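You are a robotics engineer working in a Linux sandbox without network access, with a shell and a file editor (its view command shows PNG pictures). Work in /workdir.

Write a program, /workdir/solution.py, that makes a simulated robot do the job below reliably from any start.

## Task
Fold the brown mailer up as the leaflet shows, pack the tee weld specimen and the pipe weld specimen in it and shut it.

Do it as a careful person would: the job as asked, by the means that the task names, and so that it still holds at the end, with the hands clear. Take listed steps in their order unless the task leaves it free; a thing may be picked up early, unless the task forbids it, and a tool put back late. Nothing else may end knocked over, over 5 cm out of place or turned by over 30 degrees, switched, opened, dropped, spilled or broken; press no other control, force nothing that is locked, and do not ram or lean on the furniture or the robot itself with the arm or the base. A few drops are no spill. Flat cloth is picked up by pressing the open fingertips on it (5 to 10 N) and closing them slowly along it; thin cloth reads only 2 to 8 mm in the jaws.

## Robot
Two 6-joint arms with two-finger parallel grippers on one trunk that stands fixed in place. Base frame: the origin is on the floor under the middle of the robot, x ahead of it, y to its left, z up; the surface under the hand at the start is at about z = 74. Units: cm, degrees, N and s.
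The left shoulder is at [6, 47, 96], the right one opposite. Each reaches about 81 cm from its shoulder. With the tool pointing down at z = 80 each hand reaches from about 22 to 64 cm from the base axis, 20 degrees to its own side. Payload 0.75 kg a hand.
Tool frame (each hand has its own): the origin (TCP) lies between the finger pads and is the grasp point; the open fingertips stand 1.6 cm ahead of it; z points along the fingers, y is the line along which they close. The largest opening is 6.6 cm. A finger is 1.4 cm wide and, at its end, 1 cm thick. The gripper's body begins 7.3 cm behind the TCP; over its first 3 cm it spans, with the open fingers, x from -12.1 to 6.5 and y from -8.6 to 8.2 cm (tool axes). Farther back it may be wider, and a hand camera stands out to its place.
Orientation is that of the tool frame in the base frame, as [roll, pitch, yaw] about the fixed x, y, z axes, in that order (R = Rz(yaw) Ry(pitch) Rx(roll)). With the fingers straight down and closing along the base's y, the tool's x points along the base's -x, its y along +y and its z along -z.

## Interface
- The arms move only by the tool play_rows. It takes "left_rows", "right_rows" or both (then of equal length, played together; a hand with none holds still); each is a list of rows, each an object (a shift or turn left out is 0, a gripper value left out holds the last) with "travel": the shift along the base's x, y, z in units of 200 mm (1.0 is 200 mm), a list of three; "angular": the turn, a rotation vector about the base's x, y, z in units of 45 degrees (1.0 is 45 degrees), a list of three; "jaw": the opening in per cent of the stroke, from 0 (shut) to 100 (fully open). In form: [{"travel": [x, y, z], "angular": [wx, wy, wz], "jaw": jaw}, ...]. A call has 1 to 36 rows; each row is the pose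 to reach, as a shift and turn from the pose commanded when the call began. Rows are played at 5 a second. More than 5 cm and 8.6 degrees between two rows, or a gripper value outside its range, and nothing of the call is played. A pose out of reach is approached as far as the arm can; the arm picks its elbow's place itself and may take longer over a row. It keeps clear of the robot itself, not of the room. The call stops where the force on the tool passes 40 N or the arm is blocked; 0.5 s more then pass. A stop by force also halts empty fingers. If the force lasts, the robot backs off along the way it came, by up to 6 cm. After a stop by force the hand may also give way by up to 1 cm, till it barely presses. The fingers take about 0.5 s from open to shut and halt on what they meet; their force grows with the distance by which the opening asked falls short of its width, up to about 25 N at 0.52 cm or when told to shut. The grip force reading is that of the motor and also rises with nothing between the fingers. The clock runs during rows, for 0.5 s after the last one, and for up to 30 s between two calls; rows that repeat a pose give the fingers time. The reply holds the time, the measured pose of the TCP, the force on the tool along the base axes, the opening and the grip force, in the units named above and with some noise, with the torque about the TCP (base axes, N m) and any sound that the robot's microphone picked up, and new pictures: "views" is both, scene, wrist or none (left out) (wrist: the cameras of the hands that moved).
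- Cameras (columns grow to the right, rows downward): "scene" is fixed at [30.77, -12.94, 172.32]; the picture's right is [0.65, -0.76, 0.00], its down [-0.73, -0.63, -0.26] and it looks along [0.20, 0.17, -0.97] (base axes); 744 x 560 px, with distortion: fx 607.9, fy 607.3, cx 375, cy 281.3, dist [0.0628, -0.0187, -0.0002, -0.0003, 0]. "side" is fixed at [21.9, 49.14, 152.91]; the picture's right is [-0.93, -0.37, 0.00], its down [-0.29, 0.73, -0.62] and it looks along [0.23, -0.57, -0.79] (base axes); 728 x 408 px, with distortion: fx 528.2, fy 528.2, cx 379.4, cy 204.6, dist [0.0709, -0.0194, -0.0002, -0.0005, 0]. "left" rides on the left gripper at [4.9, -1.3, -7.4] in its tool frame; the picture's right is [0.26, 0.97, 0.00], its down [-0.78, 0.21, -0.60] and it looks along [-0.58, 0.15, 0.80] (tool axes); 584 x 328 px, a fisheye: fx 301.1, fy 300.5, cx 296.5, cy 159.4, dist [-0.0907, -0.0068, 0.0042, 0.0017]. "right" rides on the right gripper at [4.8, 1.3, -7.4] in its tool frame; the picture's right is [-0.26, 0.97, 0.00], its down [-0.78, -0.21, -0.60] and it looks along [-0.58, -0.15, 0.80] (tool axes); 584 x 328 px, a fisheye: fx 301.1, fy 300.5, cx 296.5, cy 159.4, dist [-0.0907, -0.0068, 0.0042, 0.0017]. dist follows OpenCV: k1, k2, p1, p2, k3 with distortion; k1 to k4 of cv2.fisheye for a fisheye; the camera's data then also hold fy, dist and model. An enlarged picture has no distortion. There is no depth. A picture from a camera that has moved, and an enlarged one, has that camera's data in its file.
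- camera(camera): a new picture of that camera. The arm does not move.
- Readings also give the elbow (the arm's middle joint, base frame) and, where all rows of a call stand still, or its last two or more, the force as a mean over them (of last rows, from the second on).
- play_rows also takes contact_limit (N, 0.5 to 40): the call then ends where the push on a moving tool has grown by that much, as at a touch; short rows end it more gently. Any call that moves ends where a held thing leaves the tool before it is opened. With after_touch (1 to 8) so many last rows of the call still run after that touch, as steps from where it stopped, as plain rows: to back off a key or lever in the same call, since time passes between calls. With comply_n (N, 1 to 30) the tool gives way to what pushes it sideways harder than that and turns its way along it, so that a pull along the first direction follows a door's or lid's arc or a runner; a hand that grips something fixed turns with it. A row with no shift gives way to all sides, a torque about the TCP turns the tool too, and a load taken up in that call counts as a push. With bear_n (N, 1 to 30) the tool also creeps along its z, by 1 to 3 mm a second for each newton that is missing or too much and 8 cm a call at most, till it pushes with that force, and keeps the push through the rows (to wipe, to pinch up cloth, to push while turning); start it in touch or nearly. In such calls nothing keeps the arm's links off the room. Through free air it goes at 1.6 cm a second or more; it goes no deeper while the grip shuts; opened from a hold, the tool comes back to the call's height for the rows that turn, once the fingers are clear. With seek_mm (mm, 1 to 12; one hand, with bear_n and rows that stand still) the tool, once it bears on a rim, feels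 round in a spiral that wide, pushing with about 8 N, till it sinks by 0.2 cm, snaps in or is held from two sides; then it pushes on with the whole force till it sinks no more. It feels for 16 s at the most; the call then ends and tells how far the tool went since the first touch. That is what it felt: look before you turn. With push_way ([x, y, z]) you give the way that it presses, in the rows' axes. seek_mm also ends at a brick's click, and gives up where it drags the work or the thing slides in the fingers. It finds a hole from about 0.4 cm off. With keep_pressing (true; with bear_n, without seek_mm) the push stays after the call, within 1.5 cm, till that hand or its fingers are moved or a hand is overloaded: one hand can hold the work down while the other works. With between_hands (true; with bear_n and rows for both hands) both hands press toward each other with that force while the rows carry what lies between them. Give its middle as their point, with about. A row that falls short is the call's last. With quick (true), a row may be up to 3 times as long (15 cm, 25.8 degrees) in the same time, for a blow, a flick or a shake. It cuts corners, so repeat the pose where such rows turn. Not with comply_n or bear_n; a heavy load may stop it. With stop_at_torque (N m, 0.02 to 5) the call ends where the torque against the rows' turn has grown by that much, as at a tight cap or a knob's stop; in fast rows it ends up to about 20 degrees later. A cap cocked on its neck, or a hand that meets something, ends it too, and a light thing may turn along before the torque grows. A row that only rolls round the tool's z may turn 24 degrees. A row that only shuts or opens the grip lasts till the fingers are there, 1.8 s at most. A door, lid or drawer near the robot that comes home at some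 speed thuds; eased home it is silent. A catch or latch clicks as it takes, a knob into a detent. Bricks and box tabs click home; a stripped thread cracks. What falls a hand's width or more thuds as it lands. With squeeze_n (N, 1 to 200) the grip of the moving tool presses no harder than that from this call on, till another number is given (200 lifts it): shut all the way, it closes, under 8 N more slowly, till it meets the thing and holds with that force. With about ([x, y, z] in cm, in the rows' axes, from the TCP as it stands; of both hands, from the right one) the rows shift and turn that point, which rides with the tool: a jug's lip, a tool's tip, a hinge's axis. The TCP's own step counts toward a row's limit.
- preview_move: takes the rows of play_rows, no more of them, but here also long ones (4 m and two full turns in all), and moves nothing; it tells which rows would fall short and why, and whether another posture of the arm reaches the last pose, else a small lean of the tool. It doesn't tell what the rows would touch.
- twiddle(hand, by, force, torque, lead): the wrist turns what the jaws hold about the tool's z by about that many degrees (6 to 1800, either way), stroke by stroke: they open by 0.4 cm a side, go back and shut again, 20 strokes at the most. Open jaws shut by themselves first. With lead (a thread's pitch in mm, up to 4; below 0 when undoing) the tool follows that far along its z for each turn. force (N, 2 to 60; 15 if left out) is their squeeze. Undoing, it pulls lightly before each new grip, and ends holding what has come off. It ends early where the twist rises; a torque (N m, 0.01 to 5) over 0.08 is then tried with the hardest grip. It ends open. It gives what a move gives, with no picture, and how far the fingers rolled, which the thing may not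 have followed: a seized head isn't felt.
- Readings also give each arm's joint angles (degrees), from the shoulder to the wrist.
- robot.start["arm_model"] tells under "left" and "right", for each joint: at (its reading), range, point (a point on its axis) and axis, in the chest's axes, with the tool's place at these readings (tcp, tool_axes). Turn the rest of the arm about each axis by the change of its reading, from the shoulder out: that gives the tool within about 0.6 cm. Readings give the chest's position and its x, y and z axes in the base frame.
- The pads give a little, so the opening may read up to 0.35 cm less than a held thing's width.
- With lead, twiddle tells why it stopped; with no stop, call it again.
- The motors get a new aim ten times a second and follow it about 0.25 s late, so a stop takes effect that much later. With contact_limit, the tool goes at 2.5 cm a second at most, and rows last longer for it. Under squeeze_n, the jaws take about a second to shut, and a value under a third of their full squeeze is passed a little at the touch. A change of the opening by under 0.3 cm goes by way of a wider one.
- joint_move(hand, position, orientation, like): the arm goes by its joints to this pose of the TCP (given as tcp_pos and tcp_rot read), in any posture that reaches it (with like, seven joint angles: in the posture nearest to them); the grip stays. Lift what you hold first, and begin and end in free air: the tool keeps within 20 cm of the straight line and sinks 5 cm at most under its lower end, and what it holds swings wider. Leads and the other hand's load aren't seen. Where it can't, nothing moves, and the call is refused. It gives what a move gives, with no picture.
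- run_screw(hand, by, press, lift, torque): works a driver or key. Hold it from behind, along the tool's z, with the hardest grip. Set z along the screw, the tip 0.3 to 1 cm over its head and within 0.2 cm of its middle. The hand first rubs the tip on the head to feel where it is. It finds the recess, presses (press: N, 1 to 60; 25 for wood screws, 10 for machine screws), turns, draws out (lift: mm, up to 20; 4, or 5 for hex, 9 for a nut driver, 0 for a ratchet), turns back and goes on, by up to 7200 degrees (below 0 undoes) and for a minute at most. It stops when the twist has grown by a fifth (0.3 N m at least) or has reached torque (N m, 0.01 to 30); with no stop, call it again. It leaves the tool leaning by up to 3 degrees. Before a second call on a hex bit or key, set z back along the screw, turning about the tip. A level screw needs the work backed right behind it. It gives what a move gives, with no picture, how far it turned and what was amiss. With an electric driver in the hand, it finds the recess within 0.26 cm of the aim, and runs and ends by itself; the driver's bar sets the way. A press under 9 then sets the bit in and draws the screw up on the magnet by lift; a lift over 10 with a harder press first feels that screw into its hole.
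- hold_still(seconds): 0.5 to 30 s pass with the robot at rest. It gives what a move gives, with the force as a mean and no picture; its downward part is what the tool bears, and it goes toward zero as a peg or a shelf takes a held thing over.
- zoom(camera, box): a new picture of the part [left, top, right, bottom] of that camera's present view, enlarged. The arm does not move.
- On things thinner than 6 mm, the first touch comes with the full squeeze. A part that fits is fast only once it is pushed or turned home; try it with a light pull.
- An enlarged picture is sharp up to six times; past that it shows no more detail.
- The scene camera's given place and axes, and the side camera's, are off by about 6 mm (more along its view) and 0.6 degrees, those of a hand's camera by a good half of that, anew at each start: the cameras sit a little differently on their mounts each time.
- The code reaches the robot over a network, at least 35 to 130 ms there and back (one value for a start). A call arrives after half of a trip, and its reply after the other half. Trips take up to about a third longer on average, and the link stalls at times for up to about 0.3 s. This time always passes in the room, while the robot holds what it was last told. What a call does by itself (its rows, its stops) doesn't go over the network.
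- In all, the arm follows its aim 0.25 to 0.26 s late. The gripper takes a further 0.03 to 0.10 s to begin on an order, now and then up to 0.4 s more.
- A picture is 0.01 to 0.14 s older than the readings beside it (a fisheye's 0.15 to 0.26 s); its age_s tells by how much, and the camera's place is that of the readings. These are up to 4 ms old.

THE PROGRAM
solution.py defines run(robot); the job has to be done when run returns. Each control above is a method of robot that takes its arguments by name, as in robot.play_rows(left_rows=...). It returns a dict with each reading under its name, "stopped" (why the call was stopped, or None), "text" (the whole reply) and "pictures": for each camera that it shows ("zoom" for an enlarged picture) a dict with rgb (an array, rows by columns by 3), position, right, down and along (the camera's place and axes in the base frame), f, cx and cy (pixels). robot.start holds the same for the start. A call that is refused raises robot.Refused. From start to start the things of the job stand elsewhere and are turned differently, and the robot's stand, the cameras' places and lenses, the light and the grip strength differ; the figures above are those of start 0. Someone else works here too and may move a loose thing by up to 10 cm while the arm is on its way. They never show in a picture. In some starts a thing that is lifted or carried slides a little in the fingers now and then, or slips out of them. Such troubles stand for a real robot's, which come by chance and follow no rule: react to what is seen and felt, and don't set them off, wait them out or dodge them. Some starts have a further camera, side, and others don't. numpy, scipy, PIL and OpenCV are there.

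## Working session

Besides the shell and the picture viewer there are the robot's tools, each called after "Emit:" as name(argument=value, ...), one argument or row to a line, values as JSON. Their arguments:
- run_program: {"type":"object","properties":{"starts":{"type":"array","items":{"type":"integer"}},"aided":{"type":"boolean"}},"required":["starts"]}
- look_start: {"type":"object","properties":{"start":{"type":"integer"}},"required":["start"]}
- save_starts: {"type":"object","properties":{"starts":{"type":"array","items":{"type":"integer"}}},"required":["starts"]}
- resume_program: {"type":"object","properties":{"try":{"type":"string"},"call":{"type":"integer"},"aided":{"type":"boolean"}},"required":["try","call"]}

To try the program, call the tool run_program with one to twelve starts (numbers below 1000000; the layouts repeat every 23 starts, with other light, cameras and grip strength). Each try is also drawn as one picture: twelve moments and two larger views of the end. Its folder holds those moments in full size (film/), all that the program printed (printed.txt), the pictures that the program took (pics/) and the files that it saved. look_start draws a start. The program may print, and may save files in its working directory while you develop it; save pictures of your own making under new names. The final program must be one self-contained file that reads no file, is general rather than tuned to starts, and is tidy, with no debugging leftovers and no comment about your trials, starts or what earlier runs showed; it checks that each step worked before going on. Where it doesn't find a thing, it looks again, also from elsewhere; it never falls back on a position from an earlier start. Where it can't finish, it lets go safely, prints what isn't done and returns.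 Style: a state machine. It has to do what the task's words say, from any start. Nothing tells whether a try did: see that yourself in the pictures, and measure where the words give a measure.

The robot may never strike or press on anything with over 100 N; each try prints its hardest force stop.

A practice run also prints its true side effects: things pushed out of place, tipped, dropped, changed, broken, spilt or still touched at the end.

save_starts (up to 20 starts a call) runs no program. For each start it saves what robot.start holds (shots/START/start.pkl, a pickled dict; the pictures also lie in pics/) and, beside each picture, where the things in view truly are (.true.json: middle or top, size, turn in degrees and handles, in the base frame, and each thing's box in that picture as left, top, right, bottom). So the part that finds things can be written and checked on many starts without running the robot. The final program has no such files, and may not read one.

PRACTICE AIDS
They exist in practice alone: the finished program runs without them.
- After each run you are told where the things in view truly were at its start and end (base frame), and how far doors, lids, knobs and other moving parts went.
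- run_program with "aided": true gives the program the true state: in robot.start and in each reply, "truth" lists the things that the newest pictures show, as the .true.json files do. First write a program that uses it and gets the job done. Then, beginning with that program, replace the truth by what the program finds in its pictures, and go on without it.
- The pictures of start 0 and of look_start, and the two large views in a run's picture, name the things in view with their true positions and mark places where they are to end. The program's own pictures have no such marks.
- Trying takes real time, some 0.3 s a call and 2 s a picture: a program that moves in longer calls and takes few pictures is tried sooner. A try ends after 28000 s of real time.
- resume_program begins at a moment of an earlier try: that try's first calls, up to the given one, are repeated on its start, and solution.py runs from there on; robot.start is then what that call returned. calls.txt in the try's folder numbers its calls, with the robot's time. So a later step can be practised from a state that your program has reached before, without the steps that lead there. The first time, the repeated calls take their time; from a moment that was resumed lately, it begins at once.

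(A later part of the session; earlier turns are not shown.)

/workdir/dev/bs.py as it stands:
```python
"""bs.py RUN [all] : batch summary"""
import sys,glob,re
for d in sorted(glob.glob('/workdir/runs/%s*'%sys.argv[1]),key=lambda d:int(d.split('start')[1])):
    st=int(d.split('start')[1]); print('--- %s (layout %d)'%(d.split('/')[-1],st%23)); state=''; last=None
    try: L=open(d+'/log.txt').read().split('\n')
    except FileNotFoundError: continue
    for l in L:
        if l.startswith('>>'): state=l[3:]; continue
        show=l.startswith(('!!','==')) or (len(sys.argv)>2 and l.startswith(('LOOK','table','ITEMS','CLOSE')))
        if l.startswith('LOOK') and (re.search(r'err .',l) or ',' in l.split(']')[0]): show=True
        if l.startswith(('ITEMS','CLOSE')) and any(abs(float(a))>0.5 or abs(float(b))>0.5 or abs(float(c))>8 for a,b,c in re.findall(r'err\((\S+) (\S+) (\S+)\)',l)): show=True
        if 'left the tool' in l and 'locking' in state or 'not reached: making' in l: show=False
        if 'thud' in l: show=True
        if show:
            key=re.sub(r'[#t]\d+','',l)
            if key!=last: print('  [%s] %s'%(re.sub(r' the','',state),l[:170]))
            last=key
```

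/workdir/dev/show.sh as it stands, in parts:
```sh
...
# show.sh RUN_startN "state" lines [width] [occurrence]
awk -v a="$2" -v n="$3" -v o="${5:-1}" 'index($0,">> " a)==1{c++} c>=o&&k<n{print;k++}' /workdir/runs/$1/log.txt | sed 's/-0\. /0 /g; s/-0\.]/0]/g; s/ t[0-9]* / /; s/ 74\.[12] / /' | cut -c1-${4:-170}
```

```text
truly, at the end (base frame, cm): brown mailer middle [38.2, 0.6, 74.1], turned -86.0 degrees; tee weld specimen middle [38.7, -2.6, 75.1], turned 94.0 degrees; brown mailer inside top [38.6, 0.6, 74.3], turned -86.0 degrees; pipe weld specimen middle [36.8, 3.8, 75.1], turned 107.0 degrees; brown mailer left wall top middle [37.7, 9.6, 80.1], turned to 81.6 degrees (shut 90.0, open 0.0); brown mailer right wall top middle [38.8, -8.4, 80.1], turned to 81.6 degrees (shut 90.0, open 0.0); brown mailer left front ear middle [34.7, 9.4, 77.0], turned to 89.4 degrees (shut 90.0, open 0.0); brown mailer left outer wall middle [37.6, 9.9, 77.1], turned to 89.6 degrees (shut 90.0, open 0.0); brown mailer left inner wall middle [37.7, 9.2, 77.3], turned to 97.7 degrees (shut 90.0, open 0.0); brown mailer left lid wing middle [37.8, 8.3, 77.7], turned to 101.9 degrees (shut 90.0, open 0.0); brown mailer left back ear middle [40.5, 9.7, 76.9], turned to 89.5 degrees (shut 90.0, open 0.0); brown mailer right front ear middle [35.8, -8.6, 77.0], turned to 89.4 degrees (shut 90.0, open 0.0); brown mailer right outer wall middle [38.8, -8.8, 77.1], turned to 89.6 degrees (shut 90.0, open 0.0); brown mailer right inner wall middle [38.7, -8.1, 77.3], turned to 97.6 degrees (shut 90.0, open 0.0); brown mailer right lid wing middle [38.8, -7.3, 77.7], turned to 97.6 degrees (shut 90.0, open 0.0); brown mailer right back ear middle [41.6, -8.3, 76.9], turned to 89.5 degrees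 (shut 90.0, open 0.0)
truly, parts that move: brown mailer right outer wall turns from 90 (shut) to 0 (open) degrees: -0 at the start, -0.1 to 90 on the way, 89.6 at the end; brown mailer right wall top turns from 90 (shut) to 0 (open) degrees: -0 at the start, -0 to 94.7 on the way, 81.6 at the end; brown mailer right front ear turns from 90 (shut) to 0 (open) degrees: -0 at the start, -22 to 145.6 on the way, 89.4 at the end; brown mailer right back ear turns from 90 (shut) to 0 (open) degrees: 0 at the start, -28.5 to 144.7 on the way, 89.5 at the end; brown mailer right inner wall turns from 90 (shut) to 0 (open) degrees: -0 at the start, -0 to 110.8 on the way, 97.6 at the end; brown mailer front wall turns from 90 (shut) to 0 (open) degrees: 0 at the start, 0 to 144.3 on the way, 89.1 at the end; brown mailer back wall turns from 90 (shut) to 0 (open) degrees: -0 at the start, -0 to 148.4 on the way, 91.3 at the end; brown mailer right lid wing turns from 90 (shut) to 0 (open) degrees: 0 at the start, -16.2 to 165.1 on the way, 97.6 at the end

start 103: the program ran to its end; ended at 1111 s after 517 calls; force stops 0; side effects: none; picture: runs/065_start103/film.png
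truly, at the start (base frame, cm): brown mailer middle [35.3, -15.4, 74.1], turned -72.0 degrees; tee weld specimen middle [48.9, -28.1, 74.8], turned 68.0 degrees; brown mailer inside top [35.7, -15.3, 74.3], turned -72.0 degrees; pipe weld specimen middle [54.2, 16.6, 74.8], turned -142.0 degrees; brown mailer right outer wall middle [39.2, -27.1, 74.1], turned to -0.0 degrees (shut 90.0, open 0.0); brown mailer right front ear middle [31.3, -28.6, 74.1], turned to -0.0 degrees (shut 90.0, open 0.0); brown mailer front wall middle [27.7, -17.9, 74.1], turned to 0.0 degrees (shut 90.0, open 0.0); brown mailer right wall top middle [40.2, -30.2, 74.1], turned to -0.0 degrees (shut 90.0, open 0.0); brown mailer left inner wall middle [29.5, 2.4, 74.1], turned to -0.0 degrees (shut 90.0, open 0.0); brown mailer left wall top middle [30.5, -0.6, 74.1], turned to -0.0 degrees (shut 90.0, open 0.0); brown mailer right back ear middle [46.4, -23.6, 74.1], turned to 0.0 degrees (shut 90.0, open 0.0); brown mailer right inner wall middle [41.2, -33.3, 74.1], turned to -0.0 degrees (shut 90.0, open 0.0); brown mailer left outer wall middle [31.5, -3.7, 74.1], turned to -0.0 degrees (shut 90.0, open 0.0); brown mailer back wall middle [43.1, -12.9, 74.1], turned to -0.0 degrees (shut 90.0, open 0.0); brown mailer left front ear middle [24.3, -7.2, 74.1], turned to -0.0 degrees (shut 90.0, open 0.0); brown mailer left back ear middle [39.4, -2.2, 74.1], turned to 0.0 degrees (shut 90.0, open 0.0)
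truly, at the end (base frame, cm): brown mailer middle [37.0, 0.6, 74.1], turned -88.0 degrees; tee weld specimen middle [36.8, -2.9, 75.1], turned 3.0 degrees; brown mailer inside top [37.4, 0.6, 74.3], turned -88.0 degrees; pipe weld specimen middle [36.6, 3.8, 75.1], turned -155.0 degrees; brown mailer left wall top middle [36.6, 9.6, 80.1], turned to 82.1 degrees (shut 90.0, open 0.0); brown mailer right wall top middle [37.4, -8.4, 80.1], turned to 86.0 degrees (shut 90.0, open 0.0); brown mailer left front ear middle [33.5, 9.5, 77.1], turned to 89.4 degrees (shut 90.0, open 0.0); brown mailer left outer wall middle [36.6, 10.0, 77.1], turned to 89.6 degrees (shut 90.0, open 0.0); brown mailer left lid wing middle [36.8, 8.8, 77.7], turned to 89.1 degrees (shut 90.0, open 0.0); brown mailer left inner wall middle [36.6, 9.2, 77.3], turned to 97.1 degrees (shut 90.0, open 0.0); brown mailer right front ear middle [34.3, -8.5, 77.1], turned to 89.4 degrees (shut 90.0, open 0.0); brown mailer right outer wall middle [37.4, -8.7, 77.1], turned to 89.5 degrees (shut 90.0, open 0.0); brown mailer left back ear middle [39.4, 9.7, 76.9], turned to 89.5 degrees (shut 90.0, open 0.0); brown mailer right inner wall middle [37.4, -8.0, 77.2], turned to 93.3 degrees (shut 90.0, open 0.0); brown mailer right lid wing middle [37.4, -7.2, 77.7], turned to 99.2 degrees (shut 90.0, open 0.0); brown mailer right back ear middle [40.2, -8.3, 76.9], turned to 89.5 degrees (shut 90.0, open 0.0)
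truly, parts that move: brown mailer right outer wall turns from 90 (shut) to 0 (open) degrees: -0 at the start, -0.1 to 90.4 on the way, 89.5 at the end; brown mailer right front ear turns from 90 (shut) to 0 (open) degrees: -0 at the start, -27.9 to 149.3 on the way, 89.4 at the end; brown mailer front wall turns from 90 (shut) to 0 (open) degrees: 0 at the start, 0 to 146.9 on the way, 86.3 at the end; brown mailer right wall top turns from 90 (shut) to 0 (open) degrees: -0 at the start, -0 to 99.4 on the way, 86 at the end; brown mailer left inner wall turns from 90 (shut) to 0 (open) degrees: -0 at the start, -0 to 110.5 on the way, 97.1 at the end; brown mailer left wall top turns from 90 (shut) to 0 (open) degrees: -0 at the start, -0.8 to 99.2 on the way, 82.1 at the end; brown mailer right back ear turns from 90 (shut) to 0 (open) degrees: 0 at the start, -36.7 to 144.5 on the way, 89.5 at the end; brown mailer right inner wall turns from 90 (shut) to 0 (open) degrees: -0 at the start, -0 to 110.3 on the way, 93.3 at the end

start 104: the program ran to its end; ended at 1077 s after 487 calls; force stops 0; side effects: none; picture: runs/065_start104/film.png
truly, at the start (base frame, cm): brown mailer middle [28.7, 0.8, 74.1], turned -61.0 degrees; tee weld specimen middle [51.5, -25.3, 74.8], turned -125.0 degrees; brown mailer inside top [29.0, 1.0, 74.3], turned -61.0 degrees; pipe weld specimen middle [52.1, 17.7, 74.8], turned 140.0 degrees; brown mailer right wall top middle [36.3, -12.8, 74.1], turned to -0.0 degrees (shut 90.0, open 0.0); brown mailer right outer wall middle [34.7, -10.0, 74.1], turned to -0.0 degrees (shut 90.0, open 0.0); brown mailer right front ear middle [27.2, -12.9, 74.1], turned to -0.0 degrees (shut 90.0, open 0.0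); brown mailer right inner wall middle [37.8, -15.6, 74.1], turned to -0.0 degrees (shut 90.0, open 0.0); brown mailer left back ear middle [30.2, 14.5, 74.1], turned to 0.0 degrees (shut 90.0, open 0.0); brown mailer right back ear middle [41.1, -5.2, 74.1], turned to 0.0 degrees (shut 90.0, open 0.0); brown mailer left lid wing middle [37.7, 17.6, 74.1], turned to 0.0 degrees (shut 90.0, open 0.0); brown mailer back wall middle [35.8, 4.7, 74.1], turned to -0.0 degrees (shut 90.0, open 0.0); brown mailer left outer wall middle [22.7, 11.5, 74.1], turned to -0.0 degrees (shut 90.0, open 0.0); brown mailer front wall middle [21.6, -3.1, 74.1], turned to 0.0 degrees (shut 90.0, open 0.0); brown mailer left wall top middle [21.1, 14.4, 74.1], turned to -0.0 degrees (shut 90.0, open 0.0); brown mailer lid middle [42.7, 8.6, 74.1], turned to -0.0 degrees (shut 90.0, open 0.0)
truly, at the end (base frame, cm): brown mailer middle [35.2, 0.9, 74.1], turned -88.0 degrees; tee weld specimen middle [35.6, -2.3, 75.1], turned 91.0 degrees; brown mailer inside top [35.6, 0.9, 74.3], turned -88.0 degrees; pipe weld specimen middle [34.3, 4.1, 75.1], turned 127.0 degrees; brown mailer left wall top middle [35.0, 9.9, 80.1], turned to 83.9 degrees (shut 90.0, open 0.0); brown mailer right wall top middle [35.5, -8.1, 80.1], turned to 83.4 degrees (shut 90.0, open 0.0); brown mailer left front ear middle [32.0, 9.8, 77.0], turned to 89.4 degrees (shut 90.0, open 0.0); brown mailer left outer wall middle [34.9, 10.3, 77.1], turned to 89.6 degrees (shut 90.0, open 0.0); brown mailer left lid wing middle [35.1, 9.2, 77.7], turned to 89.0 degrees (shut 90.0, open 0.0); brown mailer left inner wall middle [35.0, 9.6, 77.3], turned to 95.3 degrees (shut 90.0, open 0.0); brown mailer right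 front ear middle [32.5, -8.2, 77.0], turned to 89.4 degrees (shut 90.0, open 0.0); brown mailer right outer wall middle [35.5, -8.4, 77.1], turned to 89.6 degrees (shut 90.0, open 0.0); brown mailer right inner wall middle [35.5, -7.7, 77.3], turned to 95.8 degrees (shut 90.0, open 0.0); brown mailer left back ear middle [37.8, 10.0, 76.9], turned to 89.5 degrees (shut 90.0, open 0.0); brown mailer right lid wing middle [35.5, -6.8, 77.7], turned to 101.7 degrees (shut 90.0, open 0.0); brown mailer right back ear middle [38.3, -8.0, 76.9], turned to 89.5 degrees (shut 90.0, open 0.0)
truly, parts that move: brown mailer right wall top turns from 90 (shut) to 0 (open) degrees: -0 at the start, -0 to 98.4 on the way, 83.4 at the end; brown mailer right outer wall turns from 90 (shut) to 0 (open) degrees: -0 at the start, -0.1 to 90.4 on the way, 89.6 at the end; brown mailer right front ear turns from 90 (shut) to 0 (open) degrees: -0 at the start, -28.4 to 149 on the way, 89.4 at the end; brown mailer right inner wall turns from 90 (shut) to 0 (open) degrees: -0 at the start, -0.1 to 110.3 on the way, 95.8 at the end; brown mailer left back ear turns from 90 (shut) to 0 (open) degrees: 0 at the start, -28.9 to 143.2 on the way, 89.5 at the end; brown mailer right back ear turns from 90 (shut) to 0 (open) degrees: 0 at the start, -28.9 to 143.1 on the way, 89.5 at the end; brown mailer left lid wing turns from 90 (shut) to 0 (open) degrees: 0 at the start, 0 to 167.8 on the way, 89 at the end; brown mailer back wall turns from 90 (shut) to 0 (open) degrees: -0 at the start, -0 to 148.5 on the way, 91.3 at the end

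start 105: the program ran to its end; ended at 1060 s after 485 calls; force stops 0; side effects: none; picture: runs/065_start105/film.png
truly, at the start (base frame, cm): brown mailer middle [28.5, -14.4, 74.1], turned -96.0 degrees; tee weld specimen middle [36.3, -38.5, 74.8], turned -56.0 degrees; brown mailer inside top [28.9, -14.4, 74.3], turned -96.0 degrees; pipe weld specimen middle [54.8, 16.4, 74.8], turned 127.0 degrees; brown mailer right lid wing middle [43.5, -26.3, 74.1], turned to 0.0 degrees (shut 90.0, open 0.0); brown mailer right back ear middle [35.3, -26.4, 74.1], turned to 0.0 degrees (shut 90.0, open 0.0); brown mailer right inner wall middle [26.7, -33.1, 74.1], turned to -0.0 degrees (shut 90.0, open 0.0); brown mailer right wall top middle [27.0, -29.9, 74.1], turned to -0.0 degrees (shut 90.0, open 0.0); brown mailer right outer wall middle [27.3, -26.6, 74.1], turned to -0.0 degrees (shut 90.0, open 0.0); brown mailer left wall top middle [30.1, 1.1, 74.1], turned to -0.0 degrees (shut 90.0, open 0.0); brown mailer left inner wall middle [30.4, 4.3, 74.1], turned to -0.0 degrees (shut 90.0, open 0.0); brown mailer left outer wall middle [29.7, -2.2, 74.1], turned to -0.0 degrees (shut 90.0, open 0.0); brown mailer left front ear middle [21.7, -2.4, 74.1], turned to -0.0 degrees (shut 90.0, open 0.0); brown mailer lid middle [44.5, -16.0, 74.1], turned to -0.0 degrees (shut 90.0, open 0.0); brown mailer left back ear middle [37.6, -4.0, 74.1], turned to 0.0 degrees (shut 90.0, open 0.0); brown mailer back wall middle [36.6, -15.2, 74.1], turned to -0.0 degrees (shut 90.0, open 0.0)
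truly, at the end (base frame, cm): brown mailer middle [36.3, -0.7, 74.1], turned -92.0 degrees; tee weld specimen middle [36.3, -3.9, 75.1], turned 88.0 degrees; brown mailer inside top [36.7, -0.7, 74.3], turned -92.0 degrees; pipe weld specimen middle [35.3, 2.7, 75.1], turned 110.0 degrees; brown mailer right wall top middle [35.9, -9.7, 80.1], turned to 81.6 degrees (shut 90.0, open 0.0); brown mailer left wall top middle [36.6, 8.3, 80.1], turned to 82.7 degrees (shut 90.0, open 0.0); brown mailer left front ear middle [33.6, 8.4, 77.0], turned to 89.4 degrees (shut 90.0, open 0.0); brown mailer right outer wall middle [35.9, -10.0, 77.1], turned to 89.6 degrees (shut 90.0, open 0.0); brown mailer left outer wall middle [36.6, 8.7, 77.1], turned to 89.6 degrees (shut 90.0, open 0.0); brown mailer right lid wing middle [36.1, -8.9, 77.7], turned to 89.2 degrees (shut 90.0, open 0.0); brown mailer right inner wall middle [36.0, -9.3, 77.3], turned to 97.6 degrees (shut 90.0, open 0.0); brown mailer left inner wall middle [36.6, 8.0, 77.3], turned to 96.5 degrees (shut 90.0, open 0.0); brown mailer left lid wing middle [36.7, 7.3, 77.7], turned to 96.1 degrees (shut 90.0, open 0.0); brown mailer right back ear middle [38.8, -9.8, 76.9], turned to 89.5 degrees (shut 90.0, open 0.0); brown mailer left back ear middle [39.4, 8.2, 76.9], turned to 89.5 degrees (shut 90.0, open 0.0); brown mailer lid middle [36.3, -0.7, 79.8], turned to 91.5 degrees (shut 90.0, open 0.0)
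truly, parts that move: brown mailer right lid wing turns from 90 (shut) to 0 (open) degrees: 0 at the start, -16.5 to 158.3 on the way, 89.2 at the end; brown mailer right back ear turns from 90 (shut) to 0 (open) degrees: 0 at the start, -28.6 to 145 on the way, 89.5 at the end; brown mailer right inner wall turns from 90 (shut) to 0 (open) degrees: -0 at the start, -0 to 111.6 on the way, 97.6 at the end; brown mailer right wall top turns from 90 (shut) to 0 (open) degrees: -0 at the start, -0 to 98.2 on the way, 81.6 at the end; brown mailer right outer wall turns from 90 (shut) to 0 (open) degrees: -0 at the start, -0.1 to 90 on the way, 89.6 at the end; brown mailer left wall top turns from 90 (shut) to 0 (open) degrees: -0 at the start, -0.7 to 98.8 on the way, 82.7 at the end; brown mailer left inner wall turns from 90 (shut) to 0 (open) degrees: -0 at the start, -0 to 110.2 on the way, 96.5 at the end; brown mailer left outer wall turns from 90 (shut) to 0 (open) degrees: -0 at the start, -0.1 to 90.4 on the way, 89.6 at the end

start 107: the program ran to its end; ended at 1115 s after 514 calls; force stops 0; side effects: none; picture: runs/065_start107/film.png
truly, at the start (base frame, cm): brown mailer middle [29.4, -0.1, 74.1], turned -125.0 degrees; tee weld specimen middle [32.2, -30.2, 74.8], turned 70.0 degrees; brown mailer inside top [29.7, -0.4, 74.3], turned -125.0 degrees; pipe weld specimen middle [53.8, 36.4, 74.8], turned -165.0 degrees; brown mailer right lid wing middle [36.6, -17.8, 74.1], turned to 0.0 degrees (shut 90.0, open 0.0); brown mailer right back ear middle [29.5, -13.9, 74.1], turned to 0.0 degrees (shut 90.0, open 0.0); brown mailer lid middle [42.5, -9.3, 74.1], turned to -0.0 degrees (shut 90.0, open 0.0); brown mailer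 tuck flap middle [48.8, -13.6, 74.1], turned to -0.0 degrees (shut 90.0, open 0.0); brown mailer back wall middle [36.0, -4.8, 74.1], turned to -0.0 degrees (shut 90.0, open 0.0); brown mailer right outer wall middle [22.3, -10.2, 74.1], turned to -0.0 degrees (shut 90.0, open 0.0); brown mailer right wall top middle [20.5, -12.9, 74.1], turned to -0.0 degrees (shut 90.0, open 0.0); brown mailer right inner wall middle [18.6, -15.5, 74.1], turned to -0.0 degrees (shut 90.0, open 0.0); brown mailer left front ear middle [29.3, 13.6, 74.1], turned to -0.0 degrees (shut 90.0, open 0.0); brown mailer left wall top middle [38.3, 12.7, 74.1], turned to -0.0 degrees (shut 90.0, open 0.0); brown mailer left outer wall middle [36.4, 10.0, 74.1], turned to -0.0 degrees (shut 90.0, open 0.0); brown mailer left inner wall middle [40.1, 15.3, 74.1], turned to -0.0 degrees (shut 90.0, open 0.0)
truly, at the end (base frame, cm): brown mailer middle [37.6, 0.3, 74.1], turned -90.0 degrees; tee weld specimen middle [36.3, -3.1, 75.1], turned -89.0 degrees; brown mailer inside top [38.0, 0.3, 74.3], turned -90.0 degrees; pipe weld specimen middle [36.3, 3.5, 75.1], turned 167.0 degrees; brown mailer left wall top middle [37.5, 9.3, 80.1], turned to 82.0 degrees (shut 90.0, open 0.0); brown mailer right wall top middle [37.6, -8.7, 80.1], turned to 81.8 degrees (shut 90.0, open 0.0); brown mailer left front ear middle [34.6, 9.3, 77.0], turned to 89.4 degrees (shut 90.0, open 0.0); brown mailer left outer wall middle [37.5, 9.6, 77.1], turned to 89.6 degrees (shut 90.0, open 0.0); brown mailer left inner wall middle [37.5, 8.9, 77.3], turned to 97.2 degrees (shut 90.0, open 0.0); brown mailer left lid wing middle [37.6, 8.2, 77.7], turned to 98.4 degrees (shut 90.0, open 0.0); brown mailer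 right front ear middle [34.7, -8.7, 77.0], turned to 89.4 degrees (shut 90.0, open 0.0); brown mailer right outer wall middle [37.6, -9.1, 77.1], turned to 89.6 degrees (shut 90.0, open 0.0); brown mailer left back ear middle [40.3, 9.3, 76.9], turned to 89.5 degrees (shut 90.0, open 0.0); brown mailer right inner wall middle [37.6, -8.3, 77.3], turned to 97.4 degrees (shut 90.0, open 0.0); brown mailer right lid wing middle [37.7, -7.8, 77.7], turned to 92.3 degrees (shut 90.0, open 0.0); brown mailer right back ear middle [40.5, -8.7, 76.9], turned to 89.5 degrees (shut 90.0, open 0.0)
truly, parts that move: brown mailer right lid wing turns from 90 (shut) to 0 (open) degrees: 0 at the start, -15.9 to 156.7 on the way, 92.3 at the end; brown mailer right back ear turns from 90 (shut) to 0 (open) degrees: 0 at the start, -23.5 to 143.6 on the way, 89.5 at the end; brown mailer lid turns from 90 (shut) to 0 (open) degrees: -0 at the start, -0.1 to 91.5 on the way, 91.5 at the end; brown mailer tuck flap turns from 90 (shut) to 0 (open) degrees: -0 at the start, -0.7 to 116.3 on the way, 88 at the end; brown mailer back wall turns from 90 (shut) to 0 (open) degrees: -0 at the start, -0 to 146.3 on the way, 91.1 at the end; brown mailer right outer wall turns from 90 (shut) to 0 (open) degrees: -0 at the start, -0.1 to 90.1 on the way, 89.6 at the end; brown mailer right wall top turns from 90 (shut) to 0 (open) degrees: -0 at the start, -0 to 97.9 on the way, 81.8 at the end; brown mailer right inner wall turns from 90 (shut) to 0 (open) degrees: -0 at the start, -0 to 109.4 on the way, 97.4 at the end

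start 110: the program ran to its end; ended at 1227 s after 565 calls; force stops 0; side effects: none; picture: runs/065_start110/film.png
truly, at the start (base frame, cm): brown mailer middle [37.6, -4.7, 74.1], turned -118.0 degrees; tee weld specimen middle [63.3, -26.2, 74.8], turned -124.0 degrees; brown mailer inside top [38.0, -4.9, 74.3], turned -118.0 degrees; pipe weld specimen middle [61.0, 14.7, 74.8], turned -105.0 degrees; monitor power key middle [54.2, -74.4, 102.2], slid to -0.0 (shut 0.0, open 0.2); screen lift column middle [46.3, -104.7, 93.3], slid to -0.0 (shut -5.0, open 15.0); teaching monitor middle [37.7, -101.5, 121.9], turned to 0.0 degrees (shut -8.0, open 3.0)
truly, at the end (base frame, cm): brown mailer middle [36.4, 0.6, 74.1], turned -87.0 degrees; tee weld specimen middle [36.4, -2.7, 75.1], turned -175.0 degrees; brown mailer inside top [36.8, 0.6, 74.3], turned -87.0 degrees; pipe weld specimen middle [35.5, 3.9, 75.1], turned -116.0 degrees; brown mailer left wall top middle [35.9, 9.6, 80.0], turned to 93.5 degrees (shut 90.0, open 0.0); brown mailer right wall top middle [36.9, -8.4, 80.1], turned to 84.7 degrees (shut 90.0, open 0.0); brown mailer right front ear middle [34.0, -8.6, 77.0], turned to 89.4 degrees (shut 90.0, open 0.0); brown mailer left front ear middle [33.0, 9.4, 77.0], turned to 89.4 degrees (shut 90.0, open 0.0); brown mailer left outer wall middle [35.9, 9.9, 77.1], turned to 89.5 degrees (shut 90.0, open 0.0); brown mailer right outer wall middle [37.0, -8.7, 77.1], turned to 89.5 degrees (shut 90.0, open 0.0); brown mailer left lid wing middle [36.1, 8.8, 77.7], turned to 89.0 degrees (shut 90.0, open 0.0); brown mailer left inner wall middle [35.9, 9.2, 77.1], turned to 85.8 degrees (shut 90.0, open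 0.0); brown mailer right inner wall middle [36.9, -8.0, 77.2], turned to 94.6 degrees (shut 90.0, open 0.0); brown mailer right lid wing middle [37.0, -7.1, 77.7], turned to 102.0 degrees (shut 90.0, open 0.0); brown mailer left back ear middle [38.8, 9.8, 76.9], turned to 89.4 degrees (shut 90.0, open 0.0); brown mailer right back ear middle [39.8, -8.2, 76.9], turned to 89.5 degrees (shut 90.0, open 0.0)
truly, parts that move: monitor power key slides from 0 (shut) to 2 (open) mm: -0 at the start, -0 to -0 on the way, -0 at the end; screen lift column slides from -50 (shut) to 150 (open) mm: -0 at the start, -0 to -0 on the way, -0 at the end; teaching monitor turns from -8 (shut) to 3 (open) degrees: 0 at the start, 0 to 0 on the way, 0 at the end; brown mailer left front ear turns from 90 (shut) to 0 (open) degrees: -0 at the start, -38.1 to 150.2 on the way, 89.4 at the end; brown mailer left inner wall turns from 90 (shut) to 0 (open) degrees: -0 at the start, -0 to 110.5 on the way, 85.8 at the end; brown mailer left wall top turns from 90 (shut) to 0 (open) degrees: -0 at the start, -0.8 to 99.2 on the way, 93.5 at the end; brown mailer left outer wall turns from 90 (shut) to 0 (open) degrees: -0 at the start, -0.2 to 90.4 on the way, 89.5 at the end; brown mailer front wall turns from 90 (shut) to 0 (open) degrees: 0 at the start, 0 to 149.3 on the way, 89.4 at the end

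start 114: the program ran to its end; ended at 1125 s after 523 calls; force stops 0; side effects: none; picture: runs/065_start114/film.png
truly, at the start (base frame, cm): brown mailer middle [33.3, 7.0, 74.1], turned -60.0 degrees; tee weld specimen middle [58.5, -15.7, 74.8], turned -97.0 degrees; brown mailer inside top [33.6, 7.2, 74.3], turned -60.0 degrees; pipe weld specimen middle [57.7, 33.8, 74.8], turned 127.0 degrees; brown mailer left back ear middle [34.5, 20.8, 74.1], turned to 0.0 degrees (shut 90.0, open 0.0); brown mailer left lid wing middle [41.9, 24.1, 74.1], turned to 0.0 degrees (shut 90.0, open 0.0); brown mailer right front ear middle [32.1, -6.7, 74.1], turned to -0.0 degrees (shut 90.0, open 0.0); brown mailer right outer wall middle [39.5, -3.6, 74.1], turned to -0.0 degrees (shut 90.0, open 0.0); brown mailer right wall top middle [41.2, -6.4, 74.1], turned to -0.0 degrees (shut 90.0, open 0.0); brown mailer right inner wall middle [42.8, -9.2, 74.1], turned to -0.0 degrees (shut 90.0, open 0.0); brown mailer left outer wall middle [27.1, 17.6, 74.1], turned to -0.0 degrees (shut 90.0, open 0.0); brown mailer left wall top middle [25.4, 20.5, 74.1], turned to -0.0 degrees (shut 90.0, open 0.0); brown mailer back wall middle [40.3, 11.1, 74.1], turned to -0.0 degrees (shut 90.0, open 0.0); brown mailer lid middle [47.1, 15.2, 74.1], turned to -0.0 degrees (shut 90.0, open 0.0); brown mailer left inner wall middle [23.8, 23.2, 74.1], turned to -0.0 degrees (shut 90.0, open 0.0); brown mailer front wall middle [26.3, 3.0, 74.1], turned to 0.0 degrees (shut 90.0, open 0.0)
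truly, at the end (base frame, cm): brown mailer middle [36.9, 0.0, 74.1], turned -87.0 degrees; tee weld specimen middle [36.9, -3.5, 75.1], turned -177.0 degrees; brown mailer inside top [37.3, 0.0, 74.3], turned -87.0 degrees; pipe weld specimen middle [35.8, 3.1, 75.1], turned 103.0 degrees; brown mailer left wall top middle [36.5, 9.0, 80.1], turned to 82.8 degrees (shut 90.0, open 0.0); brown mailer right wall top middle [37.3, -9.1, 80.1], turned to 84.8 degrees (shut 90.0, open 0.0); brown mailer left outer wall middle [36.4, 9.3, 77.1], turned to 89.6 degrees (shut 90.0, open 0.0); brown mailer left front ear middle [33.5, 8.8, 77.0], turned to 89.4 degrees (shut 90.0, open 0.0); brown mailer left inner wall middle [36.5, 8.6, 77.3], turned to 96.5 degrees (shut 90.0, open 0.0); brown mailer left lid wing middle [36.6, 7.7, 77.7], turned to 101.9 degrees (shut 90.0, open 0.0); brown mailer right front ear middle [34.4, -9.2, 77.0], turned to 89.4 degrees (shut 90.0, open 0.0); brown mailer left back ear middle [39.3, 9.1, 76.9], turned to 89.5 degrees (shut 90.0, open 0.0); brown mailer right outer wall middle [37.4, -9.4, 77.1], turned to 89.5 degrees (shut 90.0, open 0.0); brown mailer right inner wall middle [37.3, -8.7, 77.2], turned to 94.4 degrees (shut 90.0, open 0.0); brown mailer right lid wing middle [37.4, -8.1, 77.7], turned to 93.1 degrees (shut 90.0, open 0.0); brown mailer right back ear middle [40.2, -8.9, 76.9], turned to 89.5 degrees (shut 90.0, open 0.0)
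truly, parts that move: brown mailer left back ear turns from 90 (shut) to 0 (open) degrees: 0 at the start, -27.8 to 144.3 on the way, 89.5 at the end; brown mailer left lid wing turns from 90 (shut) to 0 (open) degrees: 0 at the start, 0 to 172 on the way, 101.9 at the end; brown mailer right front ear turns from 90 (shut) to 0 (open) degrees: -0 at the start, -28.6 to 144.1 on the way, 89.4 at the end; brown mailer right outer wall turns from 90 (shut) to 0 (open) degrees: -0 at the start, -0.1 to 90 on the way, 89.5 at the end; brown mailer right wall top turns from 90 (shut) to 0 (open) degrees: -0 at the start, -0 to 98.5 on the way, 84.8 at the end; brown mailer right inner wall turns from 90 (shut) to 0 (open) degrees: -0 at the start, -0 to 110.3 on the way, 94.4 at the end; brown mailer left outer wall turns from 90 (shut) to 0 (open) degrees: -0 at the start, -0.1 to 90.3 on the way, 89.6 at the end; brown mailer left wall top turns from 90 (shut) to 0 (open) degrees: -0 at the start, -0.8 to 98.6 on the way, 82.8 at the end
```

```bash
cd /workdir; python3 dev/bs.py 065 | grep -v "shutting lid.*held thing left" | cut -c1-175 | awk '!s[substr($0,1,70)]++' | head -120
```

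```text
--- 065_start92 (layout 0)
  [raising a wing #92 t152] !! not reached: raising a wing
  [folding front wall #187 t338] LOOK #204 q[0.53] (36.3 0.2 -90) floor=0 front=87 | err fearR+5
  [folding back wall #204 t392] LOOK #225 q[0.54] (36.2 0.1 -90) floor=0 back=88 | err bearR+5 bearL+5
  [shutting lid #459 t1026] LOOK #492 q[0.66] (38.7 0.4 -86) lid=87 tuck=90 | err lid-5
  [shutting lid #459 t1026] == DONE t1094 {'lid': 91.5, 'tuck': 88.1, 'front': 89.1, 'back': 91.2}
--- 065_start93 (layout 1)
  [squaring blank #109 t177] !! not reached: squaring the blank
  [folding front wall #209 t371] !! #221 stopped in row 2 (right hand): the force on the tool passed its limit at 40 N (the reading []
  [folding front wall #209 t371] !! trouble: stopped in row 2 (right hand): the force on the tool passed its limit at 40 N (the readings are from @ ['set_front']
  [folding front wall #209 t371] LOOK #230 q[0.6] (40.3 7.5 -98) floor=0 front=157 | err front+74 fearR+8 fearL+7
  [sliding #230 t416] LOOK #242 q[0.66] (36.5 6.2 -90)  | err fearR+5
  [locking right side #324 t689] !! trouble: the right hand cannot reach [45.  -0.4 77.9] @ ['lock_side', 'straighten_back', 'plan']
  [locking right side #324 t689] !! not reached: locking the right side
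  [packing pipe specimen #454 t978] CLOSE #460 pipe(50.2 26.1 0) m0.15 err(0.6 0.1 0)
  [shutting lid #537 t1163] LOOK #572 q[0.73] (37.8 0.8 -89) lid=91 tuck=83 | err tuck-5
  [shutting lid #537 t1163] == DONE t1225 {'lid': 91.6, 'tuck': 88.0, 'front': 89.3, 'back': 91.1}
--- 065_start96 (layout 4)
  [raising a wing #89 t129] !! not reached: raising a wing
  [folding front wall #191 t325] !! #198 stopped in row 16 (left hand): the force on the tool passed its limit at 40 N (the reading []
  [folding front wall #191 t325] !! trouble: stopped in row 16 (left hand): the force on the tool passed its limit at 40 N (the readings are from @ ['set_front']
  [folding front wall #191 t325] !! not reached: folding the front wall
  [folding front wall #218 t388] LOOK #236 q[0.6] (36.8 0.2 -90) floor=0 front=96 | err front+8 fearL+6
  [folding back wall #236 t439] LOOK #258 q[0.55] (35.7 -0.1 -93) floor=0 back=85 | err fearL+6
  [folding right ears #258 t507] LOOK #280 q[0.66] (36.2 -0.2 -93) fearR=89 bearR=84 | err fearL+6
  [locking right side #322 t688] LOOK #357 q[0.67] (37.0 -0.1 -95) outerR=89 innerR=86 | err topR+13
  [locking left side #357 t765] LOOK #387 q[0.64] (37.4 -0.1 -95) outerL=89 innerL=86 | err topR+13 innerR-12
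  [packing tee specimen #387 t842] LOOK #417 q[0.63] (37.4 -0.1 -95)  | err topR+13 innerR-12
  [packing pipe specimen #417 t895] LOOK #443 q[0.63] (37.4 0.0 -95)  | err topR+13 innerR-12
  [folding right wing #443 t934] LOOK #464 q[0.66] (38.0 0.2 -94) wingR=93 | err topR+13 innerR-12
  [folding left wing #464 t982] LOOK #484 q[0.67] (38.4 0.3 -95) wingL=104 | err topR+13 innerR-12
  [sliding #484 t1033] LOOK #496 q[0.6] (35.8 0.0 -91)  | err topR+13 innerR-12 wingL+14
  [folding tuck flap #496 t1061] LOOK #513 q[0.63] (36.4 -0.3 -91) tuck=49 | err topR+13 innerR-12 wingL+14
  [shutting lid #513 t1105] LOOK #546 q[0.72] (36.8 0.2 -90) lid=86 tuck=90 | err topR+13 innerR-12 wingL+13
  [shutting lid #513 t1105] == DONE t1168 {'lid': 89.6, 'tuck': 90.0, 'front': 89.1, 'back': 91.2}
--- 065_start99 (layout 7)
  [squaring blank #91 t143] !! not reached: squaring the blank
  [raising a wing #120 t188] !! not reached: raising a wing
  [folding front wall #226 t398] LOOK #243 q[0.53] (36.3 0.1 -89) floor=0 front=89 | err fearR+5 fearL+5
  [folding right ears #263 t513] !! #268 None ['right hand out of reach, approached as far as the arm can: row 12 (row 12: the arm would m']
  [folding right ears #263 t513] !! trouble: a pose was out of reach @ ['fold_ears', 'fold_ear']
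  [folding right ears #263 t513] !! not reached: folding the right ears
  [folding right ears #277 t547] !! #283 None ['right hand out of reach, approached as far as the arm can: row 12 (row 12: the arm would m']
  [folding right ears #277 t547] !! trouble: a pose was out of reach @ ['fold_ears', 'fold_ear']
  [folding right ears #277 t547] !! not reached: folding the right ears
  [folding right ears #292 t581] !! #297 None ['right hand out of reach, approached as far as the arm can: row 12 (row 12: the arm would m']
  [folding right ears #292 t581] !! trouble: a pose was out of reach @ ['fold_ears', 'fold_ear']
  [folding right ears #292 t581] !! not reached: folding the right ears
  [folding right ears #306 t614] !! #312 None ['right hand out of reach, approached as far as the arm can: row 12 (row 12: the arm would m']
  [folding right ears #306 t614] !! trouble: a pose was out of reach @ ['fold_ears', 'fold_ear']
  [folding right ears #306 t614] !! not reached: folding the right ears
  [folding right ears #306 t614] == GAVE UP it did not work in 4 tries folding the right ears
--- 065_start100 (layout 8)
  [making room #91 t138] !! #104 stopped in row 1 (left hand): the held thing left the tool; the commanded pose is now the  []
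  [making room #91 t138] !! trouble: stopped in row 1 (left hand): the held thing left the tool; the commanded pose is now the measured o @ ['clear', 'stow']
  [squaring blank #132 t217] !! not reached: squaring the blank
  [raising a wing #174 t287] !! #185 stopped in row 2 (right hand): the force on the tool passed its limit at 40 N (the reading []
  [raising a wing #174 t287] !! trouble: stopped in row 2 (right hand): the force on the tool passed its limit at 40 N (the readings are from @ ['peel_wing']
  [raising a wing #174 t287] !! not reached: raising a wing
  [folding front wall #268 t464] !! #277 stopped in row 16 (left hand): the force on the tool passed its limit at 40 N (the reading []
  [folding front wall #268 t464] !! trouble: stopped in row 16 (left hand): the force on the tool passed its limit at 40 N (the readings are from @ ['set_front']
  [folding front wall #268 t464] !! not reached: folding the front wall
  [folding front wall #297 t534] LOOK #314 q[0.62] (36.9 -3.8 -89) floor=0 front=89 | err fearR+11 fearL+11
  [folding back wall #314 t587] LOOK #339 q[0.44, 0.45, 0.44, 0.44] (33.1 -3.0 -101) floor=0 back=54 | err front-6 fearR+23 fearL+11
  [folding back wall #314 t587] !! not reached: folding the back wall
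  [sliding #339 t663] LOOK #356 q[0.47, 0.46, 0.46, 0.48] (36.3 -4.1 -90)  | err fearR+22
  [folding back wall #356 t704] LOOK #376 q[0.51] (35.6 -4.2 -93) floor=0 back=86 | err fearR+23 bearR+5 bearL+5
  [shutting lid #623 t1346] LOOK #658 q[0.63] (37.6 0.3 -89) lid=92 tuck=96 | err tuck+8
  [shutting lid #623 t1346] == DONE t1411 {'lid': 91.5, 'tuck': 88.1, 'front': 89.2, 'back': 91.2}
--- 065_start102 (layout 10)
  [raising a wing #105 t160] !! not reached: raising a wing
  [locking left side #334 t720] LOOK #368 q[0.63] (37.6 0.1 -90) outerL=89 innerL=85 | err innerL-13
  [packing tee specimen #368 t799] LOOK #399 q[0.62] (37.6 0.1 -90)  | err innerL-13
  [packing pipe specimen #399 t857] !! #414 stopped in row 3 (left hand): the held thing left the tool; the commanded pose is now the  []
  [packing pipe specimen #399 t857] !! trouble: stopped in row 3 (left hand): the held thing left the tool; the commanded pose is now the measured o @ ['pack']
  [packing pipe specimen #399 t857] LOOK #422 q[0.64] (37.6 0.1 -90)  | err innerL-13
  [packing pipe specimen #399 t857] !! not reached: packing the pipe specimen
  [sliding #431 t911] LOOK #443 q[0.67] (35.9 0.0 -90)  | err innerL-13
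  [packing pipe specimen #443 t933] LOOK #470 q[0.69] (35.9 0.0 -90)  | err innerL-13
  [folding right wing #470 t973] LOOK #489 q[0.69] (36.5 0.2 -89) wingR=99 | err innerL-13
  [folding left wing #489 t1022] LOOK #509 q[0.7] (36.8 0.2 -90) wingL=100 | err innerL-13
  [folding tuck flap #509 t1072] LOOK #526 q[0.7] (37.5 -0.3 -90) tuck=48 | err innerL-13
  [shutting lid #526 t1117] LOOK #559 q[0.77] (38.3 0.2 -87) lid=92 tuck=94 | err tuck+6 innerL-13
  [shutting lid #526 t1117] == DONE t1179 {'lid': 91.3, 'tuck': 88.2, 'front': 89.1, 'back': 91.3}
--- 065_start103 (layout 11)
  [squaring blank #107 t174] !! not reached: squaring the blank
  [folding back wall #225 t416] LOOK #245 q[0.61] (36.7 0.2 -89) floor=0 back=87 | err back-5 bearR+6
  [folding right wing #419 t886] LOOK #440 q[0.63] (37.9 0.6 -87) wingR=105 | err wingR+5
  [folding left wing #440 t935] LOOK #461 q[0.66] (38.2 0.6 -88) wingL=102 | err wingR+5
  [sliding #476 t1023] LOOK #488 q[0.67] (36.2 0.3 -89)  | err wingL+16
  [shutting lid #488 t1051] LOOK #517 q[0.8] (36.7 0.7 -88) lid=92 tuck=106 | err tuck+18 wingL+12
  [shutting lid #488 t1051] == DONE t1111 {'lid': 91.3, 'tuck': 88.2, 'front': 86.3, 'back': 91.3}
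--- 065_start104 (layout 12)
  [squaring blank #92 t148] !! not reached: squaring the blank
  [sliding #445 t989] LOOK #456 q[0.74] (35.7 0.1 -90)  | err wingL+15
  [shutting lid #456 t1015] LOOK #487 q[0.76] (36.0 0.6 -89) lid=91 tuck=85 | err wingL+13
  [shutting lid #456 t1015] == DONE t1077 {'lid': 91.4, 'tuck': 88.2, 'front': 89.2, 'back': 91.3}
--- 065_start105 (layout 13)
  [folding front wall #168 t306] LOOK #187 q[0.53] (36.7 0.1 -90) floor=0 front=88 | err fearL+5
  [folding back wall #187 t361] LOOK #207 q[0.52] (36.1 -0.1 -92) floor=0 back=88 | err fearL+5
  [packing pipe specimen #360 t787] CLOSE #363 pipe(50.9 22.1 0) m0.23 err(0.6 0.2 0)
  [packing pipe specimen #360 t787] CLOSE #366 pipe(51.0 22.0 0) m0.16 err(0.7 0.1 0)
  [sliding #443 t970] LOOK #455 q[0.7] (36.1 -0.2 -91)  | err wingR+6
  [shutting lid #455 t998] LOOK #485 q[0.69] (36.4 -0.2 -92) lid=87 tuck=90 | err lid-5
  [shutting lid #455 t998] == DONE t1060 {'lid': 91.5, 'tuck': 88.0, 'front': 89.4, 'back': 91.0}
--- 065_start107 (layout 15)
  [squaring blank #90 t133] !! not reached: squaring the blank
  [folding right ears #218 t427] !! #225 None ['right hand out of reach, approached as far as the arm can: row 14 (row 14: the arm would m']
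  [folding right ears #218 t427] !! trouble: a pose was out of reach @ ['fold_ears', 'fold_ear']
  [folding right ears #218 t427] LOOK #234 q[0.65] (36.1 -0.2 -94) fearR=6 bearR=-10 | err fearR+19
  [folding right ears #218 t427] !! not reached: folding the right ears
  [sliding #234 t460] LOOK #245 q[0.62] (36.3 -0.1 -91)  | err fearR+18
  [shutting lid #483 t1053] LOOK #514 q[0.73] (37.8 0.5 -89) lid=92 tuck=93 | err tuck+5
  [shutting lid #483 t1053] == DONE t1115 {'lid': 91.5, 'tuck': 88.0, 'front': 89.2, 'back': 91.1}
--- 065_start110 (layout 18)
  [squaring blank #110 t187] !! not reached: squaring the blank
  [folding front wall #218 t394] LOOK #236 q[0.5] (36.2 0.2 -90) floor=0 front=86 | err fearR+7 fearL+6
  [locking right side #321 t699] LOOK #353 q[0.62] (37.0 0.1 -90) outerR=89 innerR=76 | err innerR-22
  [locking right side #321 t699] !! not reached: locking the right side
  [sliding #524 t1141] LOOK #536 q[0.66] (36.1 0.3 -88)  | err wingL+14
```

```bash
cd /workdir && python3 dev/bs.py 065 | grep -v "shutting lid.*held thing left" | cut -c1-175 | awk '!s[substr($0,1,70)]++' | tail -n +121 | grep -v "err innerL\|err topR"; for s in 96 93; do awk '/>> folding the front wall/{c++} c==1' runs/065_start$s/log.txt | sed 's/ t[0-9]* / /' | head -14 | cut -c1-700; done
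```

```text
  [shutting lid #536 t1169] LOOK #565 q[0.73] (36.7 0.7 -87) lid=92 tuck=100 | err tuck+12 wingL+9
  [shutting lid #536 t1169] == DONE t1226 {'lid': 91.7, 'tuck': 87.8, 'front': 89.4, 'back': 90.9}
--- 065_start114 (layout 22)
  [squaring blank #92 t143] !! not reached: squaring the blank
  [folding front wall #187 t325] LOOK #204 q[0.53] (36.4 0.2 -90) floor=0 front=86 | err fearR+6
  [packing tee specimen #341 t750] !! #353 stopped in row 3 (right hand): the held thing left the tool; the commanded pose is now the []
  [packing tee specimen #341 t750] !! trouble: stopped in row 3 (right hand): the held thing left the tool; the commanded pose is now the measured  @ ['pack', 'pick']
  [packing tee specimen #341 t750] !! not reached: packing the tee specimen
  [packing pipe specimen #409 t882] CLOSE #415 pipe(57.6 35.0 0) m0.15 err(0.6 0.2 0)
  [shutting lid #493 t1065] == DONE t1125 {'lid': 91.4, 'tuck': 88.2, 'front': 89.2, 'back': 91.2}
>> folding the front wall #191 t325
  hold_down #192 l[-4.6 3.2 12.] e[0.1 0. 0.] g0.0 |
  press #193 l[-4.7 3.2 1.4] e[0. 0. 0.] g0.0 |
  press #195 l[-4.7 3.3 0.5] e[0.3 0.2 0.7] g0.0 |
  set_front #196 r[2.5 -10.6 4.5] e[0.1 -0.2 0.1] g0.0 |
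  set_front.sweep #197 r[2.1 -3.4 4.3] e[-0.3 -0.5 0.2] g0.0 | front=123
!! #198 stopped in row 16 (left hand): the force on the tool passed its limit at 40 N (the reading []
   TEXT left_ft_force: [3.6, -2.6, 1.0] / left_torque: [0.18, 0.19, -0.11] / left_gripper_force: 0.0 / right_ft_force: [2.2, 3.8, 2.3] / right_torque: [-0.25, 0.04, 0.09] / right_gripper_force: 25.4 / stopped in row 16 (left hand): the force on the tool passed its limit at 40 N (the readings are from after the stop); the commanded pose is now the measured one
  set_front.sweep #200 r[1.9 -1.7 3.1] e[-0. -0. 0.] g0.0 | box(36.7 -0.2 74.1 -90 0) fearR=-11 fearL=-11 front=141
!! trouble: stopped in row 16 (left hand): the force on the tool passed its limit at 40 N (the readings are from @ ['set_front']
  withdraw #201 r[4.6 -2.1 12.6] e[-0.1 -0. 0.1] g2.0 | box(40.3 -1.4 74.2 -85 0) fearR=-2 fearL=-2 front=80 back=37
  withdraw #202 l[-7.6 3.1 10.] e[0.1 0.1 -0.2] g2.0 |
  look.travel #203 r[22. -4.2 19.2] e[-0.1 0. 0.2] g6.6 l[-22. -4.6 19.1] e[-0. 0.1 0.1] g6.6 |
LOOK #207 q[0.57] (40.7 -1.0 -85) floor=0 front=80 | err
>> folding the front wall #209 t371
  hold_down #210 r[4.6 3.3 12.] e[-0.1 0.1 0.] g0.0 |
  press #211 r[5. 3.2 1.3] e[0.3 -0. -0.1] g0.0 |
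  press #216 r[4.6 3.1 0.3] e[-0.4 0. 0.5] g0.0 |
  press #217 r[4.6 3.2 0.3] e[-0.6 0.1 0.8] g0.0 |
  set_front #218 l[-2.7 -10.7 4.4] e[-0.3 -0. 0.1] g0.0 |
  set_front.sweep #219 l[-2.2 -3.4 4.1] e[0.2 -0.4 -0.] g0.0 | front=126
  set_front.sweep #220 l[-2. -1.8 2.9] e[0.4 -0.4 0.5] g0.0 F19 | box(36.3 6.4 74.1 -90 0) fearR=-19 front=144 fearL=-19
!! #221 stopped in row 2 (right hand): the force on the tool passed its limit at 40 N (the reading []
   TEXT left_ft_force: [-0.2, 1.0, 1.4] / left_torque: [-0.05, -0.39, 0.01] / left_gripper_force: 22.5 / right_ft_force: [4.4, 5.6, -1.4] / right_torque: [-0.26, 0.16, 0.06] / right_gripper_force: 0.1 / stopped in row 2 (right hand): the force on the tool passed its limit at 40 N (the readings are from after the stop); the commanded pose is now the measured one
  set_front #223 l[-1.8 -1.5 2.9] e[0. -0. 0.1] g0.0 | box(36.7 6.3 74.1 -90 0)
!! trouble: stopped in row 2 (right hand): the force on the tool passed its limit at 40 N (the readings are from @ ['set_front']
  withdraw #224 l[-4.4 -1.8 12.3] e[0.2 0.1 -0.1] g2.1 | box(40.2 7.6 74.2 -96 0) fearR=-8 front=83 fearL=-8
  withdraw #225 r[7.6 2.7 9.8] e[-0.1 0. -0.1] g2.0 | back=38
```

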